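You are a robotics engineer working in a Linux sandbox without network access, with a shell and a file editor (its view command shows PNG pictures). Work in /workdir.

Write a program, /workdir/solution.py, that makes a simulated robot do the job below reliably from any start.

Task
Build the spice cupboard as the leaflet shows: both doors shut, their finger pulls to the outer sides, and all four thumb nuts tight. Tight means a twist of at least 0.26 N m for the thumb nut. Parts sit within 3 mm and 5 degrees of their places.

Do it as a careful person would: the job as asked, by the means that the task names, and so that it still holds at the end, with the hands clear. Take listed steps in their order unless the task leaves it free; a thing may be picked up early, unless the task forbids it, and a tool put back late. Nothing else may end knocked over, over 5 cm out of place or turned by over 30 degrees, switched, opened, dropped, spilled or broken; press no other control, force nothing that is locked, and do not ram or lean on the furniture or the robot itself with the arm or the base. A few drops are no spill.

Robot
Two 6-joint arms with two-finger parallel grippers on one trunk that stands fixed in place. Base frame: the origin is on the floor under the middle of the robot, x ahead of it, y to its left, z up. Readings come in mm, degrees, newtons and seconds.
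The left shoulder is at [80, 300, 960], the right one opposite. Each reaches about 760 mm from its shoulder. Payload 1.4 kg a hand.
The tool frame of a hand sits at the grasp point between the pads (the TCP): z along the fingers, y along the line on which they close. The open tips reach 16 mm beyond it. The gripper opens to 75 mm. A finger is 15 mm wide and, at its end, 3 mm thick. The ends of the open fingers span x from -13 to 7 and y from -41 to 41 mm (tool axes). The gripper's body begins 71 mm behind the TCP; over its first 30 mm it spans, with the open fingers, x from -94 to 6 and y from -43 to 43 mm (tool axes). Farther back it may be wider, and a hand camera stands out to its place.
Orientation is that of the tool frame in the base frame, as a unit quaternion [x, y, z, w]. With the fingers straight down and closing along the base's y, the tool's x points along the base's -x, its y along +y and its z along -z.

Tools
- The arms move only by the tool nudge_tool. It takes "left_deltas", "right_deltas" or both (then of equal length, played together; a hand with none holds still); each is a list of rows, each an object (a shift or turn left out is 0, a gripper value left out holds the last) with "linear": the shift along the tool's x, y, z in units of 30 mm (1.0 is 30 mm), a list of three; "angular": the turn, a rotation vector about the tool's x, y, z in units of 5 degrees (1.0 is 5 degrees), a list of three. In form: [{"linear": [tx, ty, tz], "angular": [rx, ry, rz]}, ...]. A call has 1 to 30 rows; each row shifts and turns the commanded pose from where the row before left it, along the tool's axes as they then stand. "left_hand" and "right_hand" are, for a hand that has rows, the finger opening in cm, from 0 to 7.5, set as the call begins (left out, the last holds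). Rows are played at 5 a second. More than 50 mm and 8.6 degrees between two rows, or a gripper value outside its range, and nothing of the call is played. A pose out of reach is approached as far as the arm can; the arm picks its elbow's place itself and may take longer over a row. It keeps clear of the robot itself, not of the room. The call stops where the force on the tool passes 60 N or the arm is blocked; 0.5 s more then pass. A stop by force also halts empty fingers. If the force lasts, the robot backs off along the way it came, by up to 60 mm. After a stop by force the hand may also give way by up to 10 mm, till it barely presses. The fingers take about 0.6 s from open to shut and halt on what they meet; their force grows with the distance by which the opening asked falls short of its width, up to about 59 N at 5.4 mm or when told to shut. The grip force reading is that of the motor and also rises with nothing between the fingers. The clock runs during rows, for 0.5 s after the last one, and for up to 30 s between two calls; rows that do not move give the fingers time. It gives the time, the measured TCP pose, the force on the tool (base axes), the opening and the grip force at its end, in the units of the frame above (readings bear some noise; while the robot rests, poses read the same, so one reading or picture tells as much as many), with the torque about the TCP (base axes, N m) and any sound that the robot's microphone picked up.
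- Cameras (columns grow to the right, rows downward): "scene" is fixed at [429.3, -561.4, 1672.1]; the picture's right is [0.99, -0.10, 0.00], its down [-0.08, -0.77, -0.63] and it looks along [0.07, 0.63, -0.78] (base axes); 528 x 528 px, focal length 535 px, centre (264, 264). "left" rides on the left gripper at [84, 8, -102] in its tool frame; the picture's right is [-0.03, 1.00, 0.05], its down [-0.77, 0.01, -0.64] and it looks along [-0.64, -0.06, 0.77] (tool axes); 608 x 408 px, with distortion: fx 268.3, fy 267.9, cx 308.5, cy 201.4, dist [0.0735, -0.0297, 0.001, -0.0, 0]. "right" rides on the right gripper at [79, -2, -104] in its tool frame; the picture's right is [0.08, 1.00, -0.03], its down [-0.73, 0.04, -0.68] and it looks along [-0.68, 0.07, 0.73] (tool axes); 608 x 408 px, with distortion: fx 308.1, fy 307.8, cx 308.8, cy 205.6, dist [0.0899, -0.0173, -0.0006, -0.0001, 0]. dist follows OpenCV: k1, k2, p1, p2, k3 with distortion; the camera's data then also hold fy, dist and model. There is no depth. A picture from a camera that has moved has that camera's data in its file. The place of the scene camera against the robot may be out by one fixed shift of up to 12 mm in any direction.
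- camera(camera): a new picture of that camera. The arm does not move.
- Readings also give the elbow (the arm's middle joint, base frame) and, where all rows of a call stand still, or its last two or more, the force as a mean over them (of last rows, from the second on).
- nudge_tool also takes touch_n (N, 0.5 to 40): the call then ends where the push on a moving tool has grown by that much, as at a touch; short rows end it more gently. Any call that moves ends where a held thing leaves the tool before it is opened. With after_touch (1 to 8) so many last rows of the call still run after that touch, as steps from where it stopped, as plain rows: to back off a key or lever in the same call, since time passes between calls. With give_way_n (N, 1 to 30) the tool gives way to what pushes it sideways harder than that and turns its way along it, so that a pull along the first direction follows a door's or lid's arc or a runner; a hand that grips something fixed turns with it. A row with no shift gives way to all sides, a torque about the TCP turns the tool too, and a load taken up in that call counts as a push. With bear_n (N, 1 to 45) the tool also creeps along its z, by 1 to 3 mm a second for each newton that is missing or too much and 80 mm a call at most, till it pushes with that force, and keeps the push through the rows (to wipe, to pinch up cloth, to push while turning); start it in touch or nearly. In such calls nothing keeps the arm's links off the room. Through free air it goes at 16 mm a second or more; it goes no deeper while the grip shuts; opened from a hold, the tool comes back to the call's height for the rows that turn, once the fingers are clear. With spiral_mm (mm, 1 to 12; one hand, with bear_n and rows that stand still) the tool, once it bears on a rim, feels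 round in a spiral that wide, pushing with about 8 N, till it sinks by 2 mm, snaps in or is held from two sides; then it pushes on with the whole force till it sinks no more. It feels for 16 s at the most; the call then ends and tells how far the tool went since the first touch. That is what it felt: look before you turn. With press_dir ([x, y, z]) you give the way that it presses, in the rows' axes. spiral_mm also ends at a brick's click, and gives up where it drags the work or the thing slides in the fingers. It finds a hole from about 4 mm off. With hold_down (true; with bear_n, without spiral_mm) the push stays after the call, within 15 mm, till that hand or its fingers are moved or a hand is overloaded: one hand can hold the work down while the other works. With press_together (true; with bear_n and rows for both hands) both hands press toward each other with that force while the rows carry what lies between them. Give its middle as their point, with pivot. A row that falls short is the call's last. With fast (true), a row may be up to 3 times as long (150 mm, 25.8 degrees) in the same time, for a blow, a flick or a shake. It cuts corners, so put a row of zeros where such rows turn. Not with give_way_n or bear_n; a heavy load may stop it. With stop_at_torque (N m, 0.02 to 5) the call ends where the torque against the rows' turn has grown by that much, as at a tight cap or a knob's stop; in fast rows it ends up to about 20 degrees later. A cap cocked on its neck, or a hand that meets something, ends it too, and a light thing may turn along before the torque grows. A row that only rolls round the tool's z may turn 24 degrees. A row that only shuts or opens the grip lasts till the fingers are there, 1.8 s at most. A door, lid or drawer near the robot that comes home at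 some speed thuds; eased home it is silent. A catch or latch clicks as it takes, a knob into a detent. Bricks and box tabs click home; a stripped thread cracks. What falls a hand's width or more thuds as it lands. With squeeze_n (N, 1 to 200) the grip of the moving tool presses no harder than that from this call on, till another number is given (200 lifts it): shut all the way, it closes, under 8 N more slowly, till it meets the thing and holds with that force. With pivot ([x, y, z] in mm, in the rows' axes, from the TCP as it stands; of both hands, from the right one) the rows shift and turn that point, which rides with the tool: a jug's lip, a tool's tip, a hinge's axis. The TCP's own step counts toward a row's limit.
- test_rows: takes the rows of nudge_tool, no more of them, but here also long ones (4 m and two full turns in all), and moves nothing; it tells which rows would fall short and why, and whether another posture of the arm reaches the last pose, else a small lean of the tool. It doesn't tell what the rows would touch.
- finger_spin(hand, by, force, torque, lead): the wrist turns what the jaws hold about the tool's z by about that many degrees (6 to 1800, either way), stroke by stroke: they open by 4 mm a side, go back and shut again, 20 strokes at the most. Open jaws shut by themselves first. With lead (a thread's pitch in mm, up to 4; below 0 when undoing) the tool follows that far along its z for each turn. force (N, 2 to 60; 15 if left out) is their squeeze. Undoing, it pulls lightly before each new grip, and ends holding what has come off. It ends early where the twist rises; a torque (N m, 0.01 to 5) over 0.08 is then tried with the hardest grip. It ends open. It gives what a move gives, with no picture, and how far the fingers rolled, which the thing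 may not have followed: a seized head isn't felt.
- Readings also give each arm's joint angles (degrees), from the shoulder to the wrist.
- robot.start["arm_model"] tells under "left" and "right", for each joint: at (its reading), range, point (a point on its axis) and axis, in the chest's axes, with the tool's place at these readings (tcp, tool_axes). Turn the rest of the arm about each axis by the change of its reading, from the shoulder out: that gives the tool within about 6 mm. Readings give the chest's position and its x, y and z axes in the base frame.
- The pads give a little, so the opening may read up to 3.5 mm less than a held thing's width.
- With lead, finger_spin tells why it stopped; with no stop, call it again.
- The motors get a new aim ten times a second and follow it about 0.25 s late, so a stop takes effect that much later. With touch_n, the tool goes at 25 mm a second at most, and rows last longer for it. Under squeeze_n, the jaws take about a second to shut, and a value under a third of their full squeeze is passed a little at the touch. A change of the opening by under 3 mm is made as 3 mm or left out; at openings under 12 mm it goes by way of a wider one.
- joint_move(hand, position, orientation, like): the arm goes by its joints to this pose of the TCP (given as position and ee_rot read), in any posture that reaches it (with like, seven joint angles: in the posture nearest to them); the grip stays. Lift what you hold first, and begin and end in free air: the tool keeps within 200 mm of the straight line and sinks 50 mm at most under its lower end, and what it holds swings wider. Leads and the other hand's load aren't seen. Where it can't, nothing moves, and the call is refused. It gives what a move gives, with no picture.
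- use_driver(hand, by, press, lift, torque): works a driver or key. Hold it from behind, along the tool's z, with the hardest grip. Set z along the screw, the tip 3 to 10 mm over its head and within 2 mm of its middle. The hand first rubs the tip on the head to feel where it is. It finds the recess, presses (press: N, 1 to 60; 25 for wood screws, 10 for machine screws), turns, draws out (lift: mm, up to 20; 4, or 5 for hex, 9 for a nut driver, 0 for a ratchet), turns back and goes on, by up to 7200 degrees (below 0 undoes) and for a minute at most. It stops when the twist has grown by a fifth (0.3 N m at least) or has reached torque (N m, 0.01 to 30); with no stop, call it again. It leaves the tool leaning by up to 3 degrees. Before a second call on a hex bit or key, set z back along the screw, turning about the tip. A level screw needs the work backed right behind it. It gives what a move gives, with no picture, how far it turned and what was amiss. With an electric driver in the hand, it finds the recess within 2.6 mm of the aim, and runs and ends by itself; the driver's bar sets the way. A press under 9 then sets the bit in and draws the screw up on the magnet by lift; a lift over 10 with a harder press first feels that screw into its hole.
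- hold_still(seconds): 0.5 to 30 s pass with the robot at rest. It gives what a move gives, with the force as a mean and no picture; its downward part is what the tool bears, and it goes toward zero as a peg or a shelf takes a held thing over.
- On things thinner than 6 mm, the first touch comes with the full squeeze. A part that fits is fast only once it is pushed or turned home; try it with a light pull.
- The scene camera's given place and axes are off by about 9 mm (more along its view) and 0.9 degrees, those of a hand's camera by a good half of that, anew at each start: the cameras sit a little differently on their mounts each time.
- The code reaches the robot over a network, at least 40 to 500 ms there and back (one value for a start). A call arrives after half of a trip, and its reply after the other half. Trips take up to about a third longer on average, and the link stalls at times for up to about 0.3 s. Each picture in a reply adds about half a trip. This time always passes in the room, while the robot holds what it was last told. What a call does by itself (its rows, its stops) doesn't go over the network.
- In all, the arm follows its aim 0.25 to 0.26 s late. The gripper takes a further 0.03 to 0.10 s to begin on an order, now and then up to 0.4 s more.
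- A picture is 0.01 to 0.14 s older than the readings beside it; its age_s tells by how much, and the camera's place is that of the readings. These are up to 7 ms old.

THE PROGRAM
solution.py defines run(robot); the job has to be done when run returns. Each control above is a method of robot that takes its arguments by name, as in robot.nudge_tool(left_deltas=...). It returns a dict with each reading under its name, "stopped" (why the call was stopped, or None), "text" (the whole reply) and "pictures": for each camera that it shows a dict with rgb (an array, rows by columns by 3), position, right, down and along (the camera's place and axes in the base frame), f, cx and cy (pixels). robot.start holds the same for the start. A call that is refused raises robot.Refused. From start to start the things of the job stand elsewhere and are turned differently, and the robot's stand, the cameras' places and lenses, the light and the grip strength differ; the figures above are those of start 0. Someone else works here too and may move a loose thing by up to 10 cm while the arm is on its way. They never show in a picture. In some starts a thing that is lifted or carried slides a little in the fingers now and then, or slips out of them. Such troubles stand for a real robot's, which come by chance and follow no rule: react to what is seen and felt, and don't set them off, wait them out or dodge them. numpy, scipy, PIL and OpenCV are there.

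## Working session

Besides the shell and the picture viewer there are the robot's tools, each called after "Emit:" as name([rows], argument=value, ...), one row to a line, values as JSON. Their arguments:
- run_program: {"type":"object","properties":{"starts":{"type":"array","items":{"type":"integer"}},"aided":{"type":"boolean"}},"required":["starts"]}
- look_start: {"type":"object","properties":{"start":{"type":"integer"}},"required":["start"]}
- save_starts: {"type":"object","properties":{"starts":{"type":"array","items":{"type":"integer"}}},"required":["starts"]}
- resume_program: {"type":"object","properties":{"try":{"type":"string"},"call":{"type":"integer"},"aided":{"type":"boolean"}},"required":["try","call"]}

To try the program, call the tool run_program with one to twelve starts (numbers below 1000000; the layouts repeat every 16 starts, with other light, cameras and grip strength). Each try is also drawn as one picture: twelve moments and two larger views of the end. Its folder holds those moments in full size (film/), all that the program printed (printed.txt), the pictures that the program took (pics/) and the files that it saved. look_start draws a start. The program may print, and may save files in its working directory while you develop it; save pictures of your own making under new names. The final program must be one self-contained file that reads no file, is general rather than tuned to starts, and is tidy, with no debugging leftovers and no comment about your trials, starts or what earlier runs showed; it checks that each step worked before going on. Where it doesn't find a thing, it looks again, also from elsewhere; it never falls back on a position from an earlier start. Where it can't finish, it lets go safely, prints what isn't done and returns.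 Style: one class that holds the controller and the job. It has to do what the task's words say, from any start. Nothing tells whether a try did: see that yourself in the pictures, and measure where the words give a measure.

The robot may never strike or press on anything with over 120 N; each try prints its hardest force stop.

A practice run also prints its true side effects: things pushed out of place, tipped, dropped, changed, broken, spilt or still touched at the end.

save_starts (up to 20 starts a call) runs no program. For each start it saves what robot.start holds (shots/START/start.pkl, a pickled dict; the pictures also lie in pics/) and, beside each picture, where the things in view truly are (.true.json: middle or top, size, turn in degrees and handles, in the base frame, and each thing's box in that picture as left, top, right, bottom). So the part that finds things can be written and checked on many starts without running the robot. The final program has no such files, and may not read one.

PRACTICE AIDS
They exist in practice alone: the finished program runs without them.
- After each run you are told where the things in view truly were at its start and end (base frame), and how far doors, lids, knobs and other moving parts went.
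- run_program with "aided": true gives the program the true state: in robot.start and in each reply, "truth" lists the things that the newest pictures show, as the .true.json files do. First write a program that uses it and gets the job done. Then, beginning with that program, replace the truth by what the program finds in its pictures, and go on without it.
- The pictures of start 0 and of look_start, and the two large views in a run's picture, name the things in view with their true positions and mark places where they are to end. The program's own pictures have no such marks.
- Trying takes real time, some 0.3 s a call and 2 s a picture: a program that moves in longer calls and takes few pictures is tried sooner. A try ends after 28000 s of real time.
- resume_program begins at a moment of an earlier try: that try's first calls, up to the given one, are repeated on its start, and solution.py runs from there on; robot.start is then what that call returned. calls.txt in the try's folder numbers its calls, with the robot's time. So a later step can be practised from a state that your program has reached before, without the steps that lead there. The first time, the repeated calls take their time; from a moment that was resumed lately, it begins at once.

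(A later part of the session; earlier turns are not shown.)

View /workdir/v/a.png

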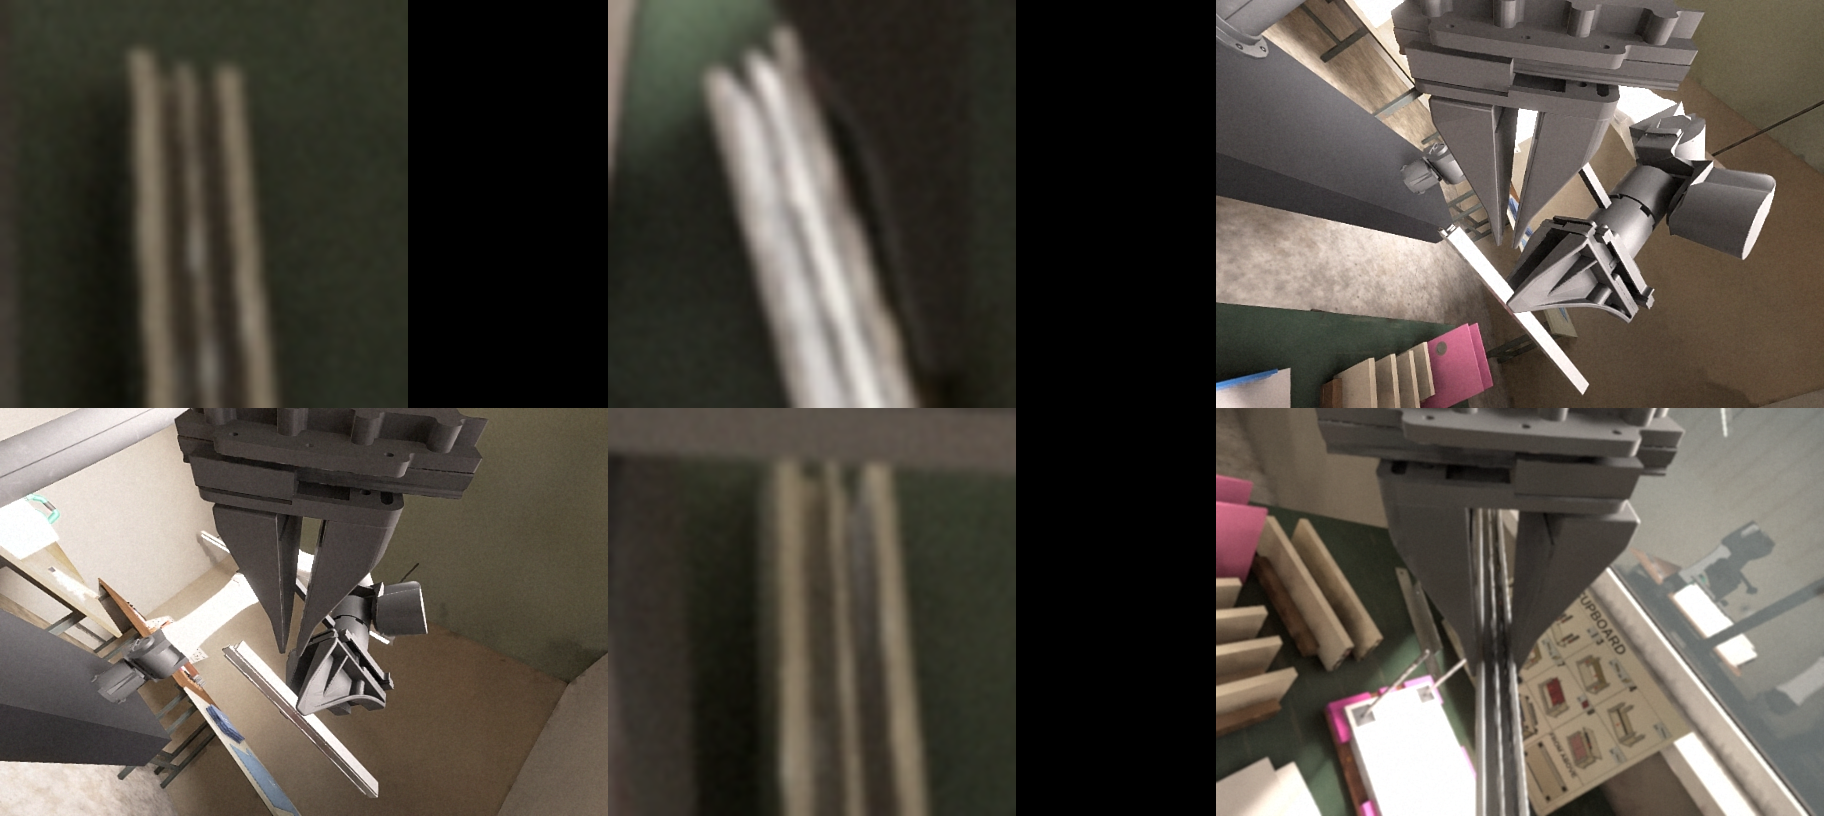

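```bash
cd /workdir && ls -la src dev && wc -l src/* && cat src/00_head* src/05_shapes* src/07_holds*
```

```text
dev:
total 136
drwxr-xr-x  3 agent agent  4096 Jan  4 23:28 .
drwxr-xr-x 10 agent agent  4096 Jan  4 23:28 ..
drwxr-xr-x  2 agent agent  4096 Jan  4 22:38 __pycache__
-rw-r--r--  1 agent agent 78698 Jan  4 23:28 built.py
-rw-r--r--  1 agent agent   680 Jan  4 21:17 crop.py
-rw-r--r--  1 agent agent   665 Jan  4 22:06 ed.py
-rw-r--r--  1 agent agent   939 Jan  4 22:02 fake.py
-rw-r--r--  1 agent agent  4436 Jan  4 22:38 hooks.py
-rw-r--r--  1 agent agent  4137 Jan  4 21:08 kin.py
-rw-r--r--  1 agent agent   696 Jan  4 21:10 mont.py
-rw-r--r--  1 agent agent  2011 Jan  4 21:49 off.py
-rw-r--r--  1 agent agent  1263 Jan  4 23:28 replay.py
-rw-r--r--  1 agent agent   400 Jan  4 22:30 sol_job.py

src:
total 108
drwxr-xr-x  2 agent agent  4096 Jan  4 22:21 .
drwxr-xr-x 10 agent agent  4096 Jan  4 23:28 ..
-rw-r--r--  1 agent agent  5256 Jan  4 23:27 00_head.py
-rw-r--r--  1 agent agent 10747 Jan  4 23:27 05_shapes.py
-rw-r--r--  1 agent agent  3182 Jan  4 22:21 07_holds.py
-rw-r--r--  1 agent agent  9035 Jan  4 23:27 10_state.py
-rw-r--r--  1 agent agent 13959 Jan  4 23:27 20_vision.py
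-rw-r--r--  1 agent agent 17449 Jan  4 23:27 25_find.py
-rw-r--r--  1 agent agent  9834 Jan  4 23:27 30_motion.py
-rw-r--r--  1 agent agent  4896 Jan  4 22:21 40_plan.py
-rw-r--r--  1 agent agent  4340 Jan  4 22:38 50_job.py
  145 src/00_head.py
  211 src/05_shapes.py
   55 src/07_holds.py
  190 src/10_state.py
  241 src/20_vision.py
  306 src/25_find.py
  190 src/30_motion.py
   78 src/40_plan.py
   89 src/50_job.py
 1505 total
"""Builds the spice cupboard with two soft arms.

All parts are tracked by matching the edges of their models to the pictures. One Kalman filter
holds their poses together with the errors of both arms and of all cameras. A planner picks hand,
grasp and, where needed, a place to set a part down in between. Lengths are in mm, angles in rad.
"""
import itertools
from types import SimpleNamespace as Record

import cv2
import numpy as np
from scipy.sparse.csgraph import dijkstra
from scipy.spatial import ConvexHull
from scipy.spatial.transform import Rotation

DEG = np.pi / 180
UP = np.array([0.0, 0.0, 1.0])
SIDE = {"left": 1.0, "right": -1.0}
OTHER = {"left": "right", "right": "left"}


# ---------------------------------------------------------------- rigid motions

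def turn(axis, angle):
    angle = np.asarray(angle, float)
    T = np.tile(np.eye(4), angle.shape + (1, 1))
    i, j = (axis + 1) % 3, (axis + 2) % 3
    T[..., i, i] = T[..., j, j] = np.cos(angle)
    T[..., j, i] = np.sin(angle)
    T[..., i, j] = -T[..., j, i]
    return T


def shift(x, y, z):
    x, y, z = np.broadcast_arrays(x, y, z)
    T = np.tile(np.eye(4), x.shape + (1, 1))
    T[..., 0, 3], T[..., 1, 3], T[..., 2, 3] = x, y, z
    return T


def inverse(T):
    out = np.array(T)
    out[..., :3, :3] = np.swapaxes(T[..., :3, :3], -1, -2)
    out[..., :3, 3:] = -out[..., :3, :3] @ T[..., :3, 3:]
    return out


def carry(T, points):
    """The points (n, 3) moved by one or many poses."""
    return np.asarray(points) @ np.swapaxes(T[..., :3, :3], -1, -2) + T[..., None, :3, 3]


def motion(six):
    """A pose from a shift and a rotation vector."""
    T = shift(*six[:3])
    T[:3, :3] = cv2.Rodrigues(np.array(six[3:], float))[0]
    return T


def six_of(T):
    return np.r_[T[:3, 3], Rotation.from_matrix(T[:3, :3]).as_rotvec()]


def twists(T):
    """Columns: the world twists of small shifts along and turns about a frame's axes."""
    R = T[:3, :3]
    x, y, z = T[:3, 3]
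    out = np.zeros((6, 6))
    out[:3, :3] = out[3:, 3:] = R
    out[:3, 3:] = np.array([[0, -z, y], [z, 0, -x], [-y, x, 0]]) @ R
    return out


def unit(v):
    return v / (np.linalg.norm(v, axis=-1, keepdims=True) + 1e-12)


def heading(T):
    return np.arctan2(T[1, 0] - T[0, 1], T[0, 0] + T[1, 1])


# ---------------------------------------------------------------- the arm

UPPER_ARM, FOREARM, ELBOW_BEND, WRIST, HAND, CRANK = 264.0, 252.24, 13.76 * DEG, 74.0, 166.3, 44.0
JOINT_LOW = np.array([-100, -65, 29, -84, -76, -114]) * DEG
JOINT_HIGH = np.array([100, 110, 160, 85, 76, 114]) * DEG
JOINT_SPARE = np.array([5, 5, 9, 4, 8, 5]) * DEG
SHAKE = np.outer(np.linspace(1, 0, 12) * (-1) ** np.arange(12), [0.35, 0.5, -0.5, 0.4, 0.4, 0.4]) * DEG
LEVERS = np.array([500, 450, 350, 260, 200, 130])
FINGERS_DOWN = np.diag([-1.0, 1.0, -1.0, 1.0])
JOINT_AXES = (2, 1, 1, 1, 0, 2)
# How far the joints lie from their readings. The trim moves the tool as a shifted and turned shoulder would.
WOBBLE = np.array([0.05, 0.04, 0.04, 0.08, 0.08, 0.08]) * DEG
OFFSET = np.array([2, 0.5, 0.4, 2.5, 2.5, 2.5]) * DEG
SAG = np.array([0, 0.52, 0.2, 0.47, 0.53, 0]) * DEG
PLAY = np.array([0.1, 0, 0, 0.06, 0.08, 0.05]) * DEG
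TRIM, TRIM_LIMIT = np.array([12, 5, 4, 0.3 * DEG, 1.2 * DEG, 2.2 * DEG]), 8 * DEG


def shoulder(hand):
    return np.array([60.0, 300.0 * SIDE[hand], 960.0])


def links(hand, q):
    """The frames of the six joints and of the tool."""
    offsets = (shoulder(hand), (20, 0, 0), (0, 0, UPPER_ARM), (0, 0, FOREARM), (0, 0, -WRIST), (0, 0, 0))
    zeros = (0, 0, -ELBOW_BEND, ELBOW_BEND - np.pi, 0, 0)
    frames = [np.eye(4)]
    for j in range(6):
        frames.append(frames[-1] @ shift(*offsets[j]) @ turn(JOINT_AXES[j], q[..., j] + zeros[j]))
    return np.array(frames[1:] + [frames[-1] @ shift(-CRANK, 0, -HAND) @ FINGERS_DOWN])


def forward(hand, q):
    return links(hand, np.asarray(q))[-1]


def backward(hand, T):
    """Joint angles for tool poses. Beyond reach the elbow comes out below its range."""
    z, x = T[..., :3, 2], T[..., :3, 0]
    w = T[..., :3, 3] - HAND * z - CRANK * x - shoulder(hand)
    swing = np.arctan2(w[..., 1], w[..., 0])
    c, s = np.cos(swing), np.sin(swing)
    aside = np.arcsin(np.clip(c * z[..., 1] - s * z[..., 0], -1, 1))
    pitch = np.arctan2(c * z[..., 0] + s * z[..., 1], -z[..., 2])
    out = np.hypot(w[..., 0], w[..., 1]) - 20 - WRIST * np.sin(pitch)
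    up = w[..., 2] + WRIST * np.cos(pitch)
    cosine = (out ** 2 + up ** 2 - UPPER_ARM ** 2 - FOREARM ** 2) / (2 * UPPER_ARM * FOREARM)
    elbow = np.arccos(np.clip(cosine, -1, 1))
    lift = np.arctan2(out, up) - np.arctan2(FOREARM * np.sin(elbow), UPPER_ARM + FOREARM * np.cos(elbow))
    wrist = (turn(2, swing) @ turn(1, -pitch) @ turn(0, aside))[..., :3, :3]
    roll = np.arctan2(-(wrist[..., 1] * x).sum(-1), -(wrist[..., 0] * x).sum(-1))
    elbow = elbow + ELBOW_BEND
    return np.stack([swing, lift, elbow, np.pi - pitch - lift - elbow, aside, roll], -1)


def joint_room(q):
    return np.minimum(q - JOINT_LOW, JOINT_HIGH - q).min(-1)


def joint_twists(frames):
    axes = np.stack([T[..., :3, a] for T, a in zip(frames, JOINT_AXES)], -1)
    return np.concatenate([np.cross(np.stack(frames[:6, ..., :3, 3], -1), axes, axis=-2), axes], -2)


# ---------------------------------------------------------------- shapes

PLANES = 8


def box(x, y, z):
    """A box from three ranges; a single number stands for a range about zero."""
    return np.array([sorted(r) if np.ndim(r) else (-r, r) for r in (x, y, z)], float).T


def box_planes(b):
    """A convex solid is a set of planes (normal, offset); inside, all of them give less than 0."""
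    planes = np.c_[np.r_[-np.eye(3), np.eye(3)], np.r_[b[0], -b[1]]]
    return np.resize(planes, (PLANES, 4))


def box_corners(b):
    return np.array(list(itertools.product(*b.T)))


def block(b, pose):
    return box_planes(b) @ inverse(pose), carry(pose, box_corners(b))


def beads(b, radius, spacing):
    """Balls (middle, radius) that line a box from inside."""
    inset = np.minimum(radius, (b[1] - b[0]) / 2)
    low, high = b[0] + inset, b[1] - inset
    points = np.array(list(itertools.product(*map(np.linspace, low, high, 1 + np.ceil((high - low) / spacing).astype(int)))))
    points = points[((points == low) | (points == high)).any(1)]
    return np.c_[points, np.full(len(points), radius)]


def hull_planes(points):
    return np.resize(np.unique(ConvexHull(points).equations.round(5), axis=0), (PLANES, 4))


def depth_in(solids, points):
    """How deep each point lies in any of the solids; outside, about minus its distance."""
    heights = solids[..., :3].astype(np.float32) @ points.T.astype(np.float32) + solids[..., 3:].astype(np.float32)
    return -heights.max(1).min(0)


def line(a, b, radius=0.0, step=6.0):
    """An edge as rows of middle, direction, half length and, for a cylinder's side, its radius."""
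    a, b = np.array(a, float), np.array(b, float)
    length = np.linalg.norm(b - a)
    n = int(np.clip(round(length / step), 1, 8 + length / 20))
    middles = a + np.outer((np.arange(n) + 0.5) / n, b - a)
    return np.c_[middles, np.tile(np.r_[unit(b - a), length / n / 2, radius], (n, 1))]


def ring(centre, radius, axis=2):
    n = 8 if radius < 6 else 16
    T = shift(*centre) @ turn(axis, np.arange(n) * 2 * np.pi / n)
    out, along = T[:, :3, (axis + 1) % 3], T[:, :3, (axis + 2) % 3]
    return np.c_[T[:, :3, 3] + radius * out, along, np.full(n, radius * 2 / n), np.zeros(n)]


def box_edges(b):
    for axis in range(3):
        for i, j in itertools.product((0, 1), repeat=2):
            ends = b.copy()
            ends[:, (axis + 1) % 3], ends[:, (axis + 2) % 3] = b[i, (axis + 1) % 3], b[j, (axis + 2) % 3]
            yield axis, line(*ends)


def creases(boxes):
    """The edges of a union of boxes."""
    boxes = np.array(boxes)
    for b in boxes:
        for axis, edge in box_edges(b):
            around = np.roll([[0, 1, 1], [0, 1, -1], [0, -1, -1], [0, -1, 1]], axis, 1)
            probes = (edge[:, None, :3] + 0.05 * around)[:, :, None]
            filled = ((probes > boxes[:, 0]) & (probes < boxes[:, 1])).all(-1).any(-1)
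            if (filled.sum(1) % 2).any():
                yield edge[filled.sum(1) % 2 == 1]


def model(edges, solids, bulk, scaled=1.0, **more):
    """Edges for matching, solids that hide things, and coarser boxes to keep clear of."""
    bounds = np.array([np.min(bulk, (0, 1)), np.max(bulk, (0, 1))])
    return Record(edges=np.concatenate(edges), labels=np.repeat(np.arange(len(edges)), [len(e) for e in edges]),
                  solids=np.array(solids), bulk=np.array(bulk), bounds=bounds, middle=bounds.mean(0),
                  radius=np.linalg.norm(bounds[1] - bounds[0]) / 2, scaled=scaled, **more)


def shape(boxes=(), cylinders=(), rings=(), bulk=None, colour=None, scaled=1.0):
    edges = list(creases(boxes)) + [ring(*r) for r in rings]
    solids = [box_planes(b) for b in boxes]
    for x, y, low, high, r in cylinders:
        edges += [line((x, y, low), (x, y, high), side * r) for side in (1, -1)] + [ring((x, y, high), r)]
        for angle in np.arange(4 if r > 6 else 1) * np.pi / 4:
            slab = box(0.92 * r, (0.38 if r > 6 else 0.92) * r, (low, high))
            solids.append(box_planes(slab) @ inverse(shift(x, y, 0) @ turn(2, angle)))
    return model(edges, solids, bulk or boxes, scaled, colour=colour)


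def both(make):
    return [make(1), make(-1)]


def corners(make):
    return [make(a, b) for a in (1, -1) for b in (1, -1)]


# Each part is drawn as it sits in the cupboard (x to the back, y to the left), with its origin
# underneath. All sizes are scaled by one factor, which is measured.
ROD_X, ROD_Y, ROD_TOP = 50.0, 120.0, 161.5
BASE_TOP, SEAT, POST, PLANK, BOARD, NUT, DOOR = 26.0, 3.5, 137.6, 62.0, 10.0, 12.0, 130.35
RACK_FLOOR, RACK_TOP = 6.0, 22.0
SHAPES = {
    "base": shape(
        [box(68, 138, (-16, -SEAT)), box(68, 107.5, (-SEAT, 0))]
        + both(lambda b: box(68, (132.5 * b, 138 * b), (-SEAT, 0)))
        + both(lambda b: box(37.5, (107.5 * b, 132.5 * b), (-SEAT, 0)))
        + corners(lambda a, b: box((62.5 * a, 68 * a), (107.5 * b, 132.5 * b), (-SEAT, 0))),
        corners(lambda a, b: (ROD_X * a, ROD_Y * b, -SEAT, ROD_TOP, 2.6)),
        bulk=[box(68, 138, (-BASE_TOP, 0)), box(86, 156, (-BASE_TOP, -6))]
        + corners(lambda a, b: box(3, 3, (0, ROD_TOP)) + (ROD_X * a, ROD_Y * b, 0))),
    "post": shape([box(7, 7, (0, POST))] + corners(lambda a, b: box((5.7 * a, 12 * a), (5.7 * b, 12 * b), (0, POST))),
                  rings=[((0, 0, POST), 3.5), ((0, 0, 0), 3.5)], bulk=[box(12, 12, (0, POST))]),
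    "long plank": shape([box(5, 112.5, (0, PLANK))]),
    "short plank": shape([box(5, 42.5, (0, PLANK))]),
    "track": shape([box(8.3, 107.5, (0, 2)), box(0.6, 107.5, (2, 10))]
                   + both(lambda a: box((6 * a, 8.3 * a), 107.5, (2, 12)))
                   + both(lambda b: box(5, (107.5 * b, 112.5 * b), (0, 2))), bulk=[box(8.3, 107.5, (0, 12))]),
    "shelf": shape([box(37.5, 125, (0, BOARD)), box((37.5, 55), 107.5, (0, BOARD)),
                    box((-37.5, -32.5), 100, (BOARD, 26))], colour=("blue", (-35, 90, 23))),
    "door": shape([box(2, 58.75, (0, DOOR))], rings=both(lambda a: ((2 * a, 38, 65), 11, 0)),
                  colour=("pink", (0, 50, DOOR - 5))),
    "top": shape([box(68, 138, (0, BOARD)), box((-67, -62), 80, (BOARD, 26))],
                 rings=corners(lambda a, b: ((ROD_X * a, ROD_Y * b, BOARD), 3.5)), colour=("blue", (-64.5, 70, 23))),
    "rail": shape([box(13.5, 134, (0, 2)), box((11.5, 13.5), 80, (2, 28))],
                  rings=both(lambda b: ((-0.5, ROD_Y * b, 2), 3.5))),
    "nut": shape(cylinders=[(0, 0, 0, NUT, 12.5)], rings=[((0, 0, NUT), 3), ((0, 0, 0), 12.5)],
                 bulk=[box(12, 12, (0, NUT))], colour=("dark", (6, 7, NUT))),
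    "leaflet": shape([box((0, 1), 188, (0, 274))], bulk=[box((-4, 30), 198, (0, 284))], scaled=0.0),
    "plank rack": shape([box(35, 125, (0, RACK_TOP))]),
    "long rack": shape([box(42, 80, (0, RACK_TOP))]),
    "post rack": shape([box(60, 117.5, (0, RACK_TOP))]),
}
# What the slots of each rack are cut for, and how it stands there.
SLOTS = {
    "plank rack": [("short plank", shift(0, y, RACK_FLOOR) @ turn(2, np.pi / 2)) for y in (-105, -63, -21, 21)]
    + [("door", shift(0, y, RACK_FLOOR) @ turn(2, np.pi / 2) @ turn(1, 2.8 * DEG)) for y in (63, 105)],
    "long rack": [("long plank", shift(x, 0, RACK_FLOOR)) for x in (-22, 22)],
    "post rack": [("post", shift(32.3, y, RACK_FLOOR)) for y in (-87, -29, 29, 87)],
}
# How many turns about the upright leave a thing the same.
SYMMETRY = {"post": 4, "long plank": 2, "short plank": 2, "track": 2, "long rack": 2, "nut": 24}


def filled_rack(kind):
    """One model of a rack with all that stands in it."""
    edges, solids = [SHAPES[kind].edges], [SHAPES[kind].solids]
    for part, T in SLOTS[kind]:
        form = SHAPES[part]
        moved = np.c_[carry(T, form.edges[:, :3]), form.edges[:, 3:6] @ T[:3, :3].T, form.edges[:, 6:]]
        edges += [moved[form.labels == label] for label in np.unique(form.labels)]
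        solids.append(form.solids @ inverse(T))
    return model(edges, np.concatenate(solids), SHAPES[kind].bulk, colour=None)


SHAPES.update({"full " + kind: filled_rack(kind) for kind in SLOTS})

# The gripper in the tool frame. A finger is drawn with its pad at y = 0 and its back toward +y.
FINGER = np.array([(7, 0, 16), (-8, 0, 16), (7, 3, 16), (-8, 3, 16),
                   (7, 0, -62), (-80, 0, -62), (7, 28, -62), (-80, 28, -62)], float)
FINGER_PLANES = hull_planes(FINGER)
FINGER_EDGES = np.array([[(6, 3.15, 13), (6, 7.4, -11)], [(6, 10.15, -18), (6, 20.2, -42)], [(6, 0.6, 15), (6, 2, 15)]])
for side_name, side in SIDE.items():
    SHAPES[side_name + " finger"] = model([line(*ends, step=4.0) for ends in FINGER_EDGES * (1, side, 1)],
                                          [], [box(6, 3, 16)], scaled=0.0)


def finger_beads():
    """Points on a finger, each with the distance that it is to keep from things."""
    rows = []
    for z in (16, 11, 5, -2, -10, -18, -26, -34, -42, -50, -60):
        back = np.interp(-z, (-16, -8, 28, 42, 50, 60), (-8, -13, -44, -62, -85, -94))
        thick = np.interp(-z, (-16, 11, 18, 50, 60), (2.8, 7.4, 10.2, 23.5, 27))
        for x in np.linspace(6.5, back, 2 + int(-back / (9 if z > -30 else 13))):
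            rows += [(x, 0, z, 1.2), (x, thick, z, 1.2 + (16 - z) / 25)]
        if thick > 12:
            rows += [(x, thick / 2, z, 3) for x in (6.5, back)]
    return np.array(rows)


FINGER_BEADS = finger_beads()
PALM = box((-95, 8), 44, (-98, -57))
CAMERA_BOX = box(21, 21, (-32, 2))
HAND_BOXES = [PALM, box((-76, -12), 32, (-200, -98)), box((-12, 80), 12, (-134, -114))]
ARM_BOXES = [(1, box(38, 38, (-40, 300))), (2, box((-75, 30), 38, (-30, 280))), (3, box((-30, 85), 35, (-105, 30)))]
CAMERA_BEADS = beads(CAMERA_BOX, 5, 14) + (0, 0, 0, 4)
HAND_BEADS = np.concatenate([beads(b, r, s) for b, r, s in zip(HAND_BOXES, (6, 16, 10), (16, 30, 16))]) + (0, 0, 0, 4)
ARM_BEADS = [(j, beads(b, 20, 45) + (0, 0, 0, 6)) for j, b in ARM_BOXES[1:]]
TRUNK = ([box((-200, 170), 435, (840, 897)), box((-200, 100), 150, (0, 860)), box(55, 55, (860, 1400))]
         + both(lambda b: box((10, 115), (250 * b, 350 * b), (890, 1000))))
BENCH_GUESS = 730.0
DIRECTIONS = 12
CELL = 2.5
FOUND = 0.58
AJAR = 6.0
WHOLE_BENCH = (-300, 340), 620
REGIONS = {"nut": ((-280, 50), (-520, -120))}
RESTING = {"flat": (0, (2, 4, 0.7, 0.3, 0.3, 1.5)), "top": (18, (5, 5, 6, 3, 3, 3)), "nut": (RACK_TOP, (1.5, 1.5, 0.7, 0.3, 0.3, 0))}
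SURVEY_SPOTS = {"left": [(0, 0), (0, 0), (0, 60), (-150, 60), (-130, 330), (-50, 450), (110, 430), (110, 270)],
                "right": [(0, 0), (0, 0), (0, -60), (-150, -30), (-110, -300), (60, -370), (60, -250)]}
RACK_PLAY = {"post": (0.7, 0.7, 0.4, 0.5, 0.5, 2), "door": (0.7, 2, 0.4, 0.2, 2, 1),
             "short plank": (0.7, 2, 0.4, 0.2, 0.7, 0.7), "long plank": (0.7, 2, 0.4, 0.2, 0.7, 0.7)}


# ---------------------------------------------------------------- how parts are held and where they go

def spread(limit, step):
    return np.arange(-limit, limit + 1, step)


def hold(edge, depth, width, offsets=(0,), tilts=spread(50, 10), past=0.0):
    """Pinches over an edge that runs along y: at several offsets along it and tilts in its plane."""
    pinch = np.array([[0, 1, 0, 0], [1, 0, 0, 0], [0, 0, -1, 8.5 - past], [0, 0, 0, 1.0]])
    return [Record(edge=edge @ turn(2, side) @ shift(0, offset, 0), width=width, depth=depth,
                   corner=7.5 * (np.cos(tilt) + abs(np.sin(tilt))), tool=turn(0, tilt) @ pinch,
                   cost=(offset / 60) ** 2 + tilt ** 2)
            for side in (0, np.pi) for offset in offsets for tilt in np.multiply(tilts, DEG)]


HOLDS = {
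    "post": [g for depth in (26, 50) for g in hold(shift(0, 0, POST), depth, 24, tilts=np.r_[-90:-20:10, 30:60:10], past=8.5)],
    "long plank": hold(shift(0, 0, PLANK), 24, 10, spread(90, 30)),
    "short plank": hold(shift(0, 0, PLANK), 16, 10, spread(24, 12)),
    "track": hold(shift(0, 0, 12), 9.5, 16.6, spread(80, 20)),
    "shelf": hold(shift(-35, 0, 26), 13, 5, spread(80, 20)),
    "door": hold(shift(0, 0, DOOR), 22, 4, spread(36, 18)),
    "top": hold(shift(-64.5, 0, 26), 13, 5, spread(66, 22)),
    "rail": hold(shift(12.5, 0, 28), 20, 2, spread(66, 22)),
    "nut": hold(shift(0, 0, NUT), 9.5, 25),
}
PICK_LEANS = {"track": 24, "rail": 36, "top": 30, "shelf": 18}
POST_TOP = POST - SEAT
# The height at which a part begins to engage, how far it may lean then, how far it may slide home
# by itself, and the points that have to be in place.
FITS = {
    "post": Record(entry=ROD_TOP, lean=0, slide=0, points=[(0, 0, 0), (0, 0, 25)]),
    "long plank": Record(entry=POST_TOP, lean=24, slide=POST_TOP - 4, points=both(lambda b: (0, 112 * b, 0))),
    "short plank": Record(entry=POST_TOP, lean=24, slide=POST_TOP - 4, points=both(lambda b: (0, 42 * b, 0))),
    "track": Record(entry=POST_TOP, lean=42, slide=0, points=both(lambda b: (0, 112 * b, 0))),
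    "shelf": Record(entry=POST_TOP, lean=30, slide=0, points=both(lambda b: (0, 120 * b, 0))),
    "door": Record(entry=12, lean=6, slide=0, points=both(lambda b: (0, 58 * b, 0))),
    "top": Record(entry=ROD_TOP, lean=6, slide=20, points=corners(lambda a, b: (ROD_X * a, ROD_Y * b, 0))),
    "rail": Record(entry=ROD_TOP, lean=24, slide=10, points=both(lambda b: (0, ROD_Y * b, 0))),
    "nut": Record(entry=ROD_TOP, lean=0, slide=0, points=[(0, 0, 0)]),
}


def walls(z):
    return [("long plank", shift(ROD_X, 0, z))] + both(lambda b: ("short plank", shift(0, -ROD_Y * b, z) @ turn(2, np.pi / 2)))


STEPS = (corners(lambda a, b: ("post", shift(ROD_X * a, ROD_Y * b, -SEAT)))
         + walls(0) + [("track", shift(-ROD_X, 0, 0)), ("shelf", shift(0, 0, PLANK))] + walls(PLANK + BOARD)
         + both(lambda b: ("door", shift(3.3 * b - ROD_X, 54 * b, 2) @ turn(2, np.pi * (b < 0))))
         + [("top", shift(0, 0, POST_TOP)), ("rail", shift(ROD_X + 0.5, 0, POST_TOP + BOARD))]
         + corners(lambda a, b: ("nut", shift(ROD_X * a, ROD_Y * b, POST_TOP + BOARD + 1 + a))))
SLIP = (1.5, 0.1, 2, 0.2, 2.5, 0.2)
```

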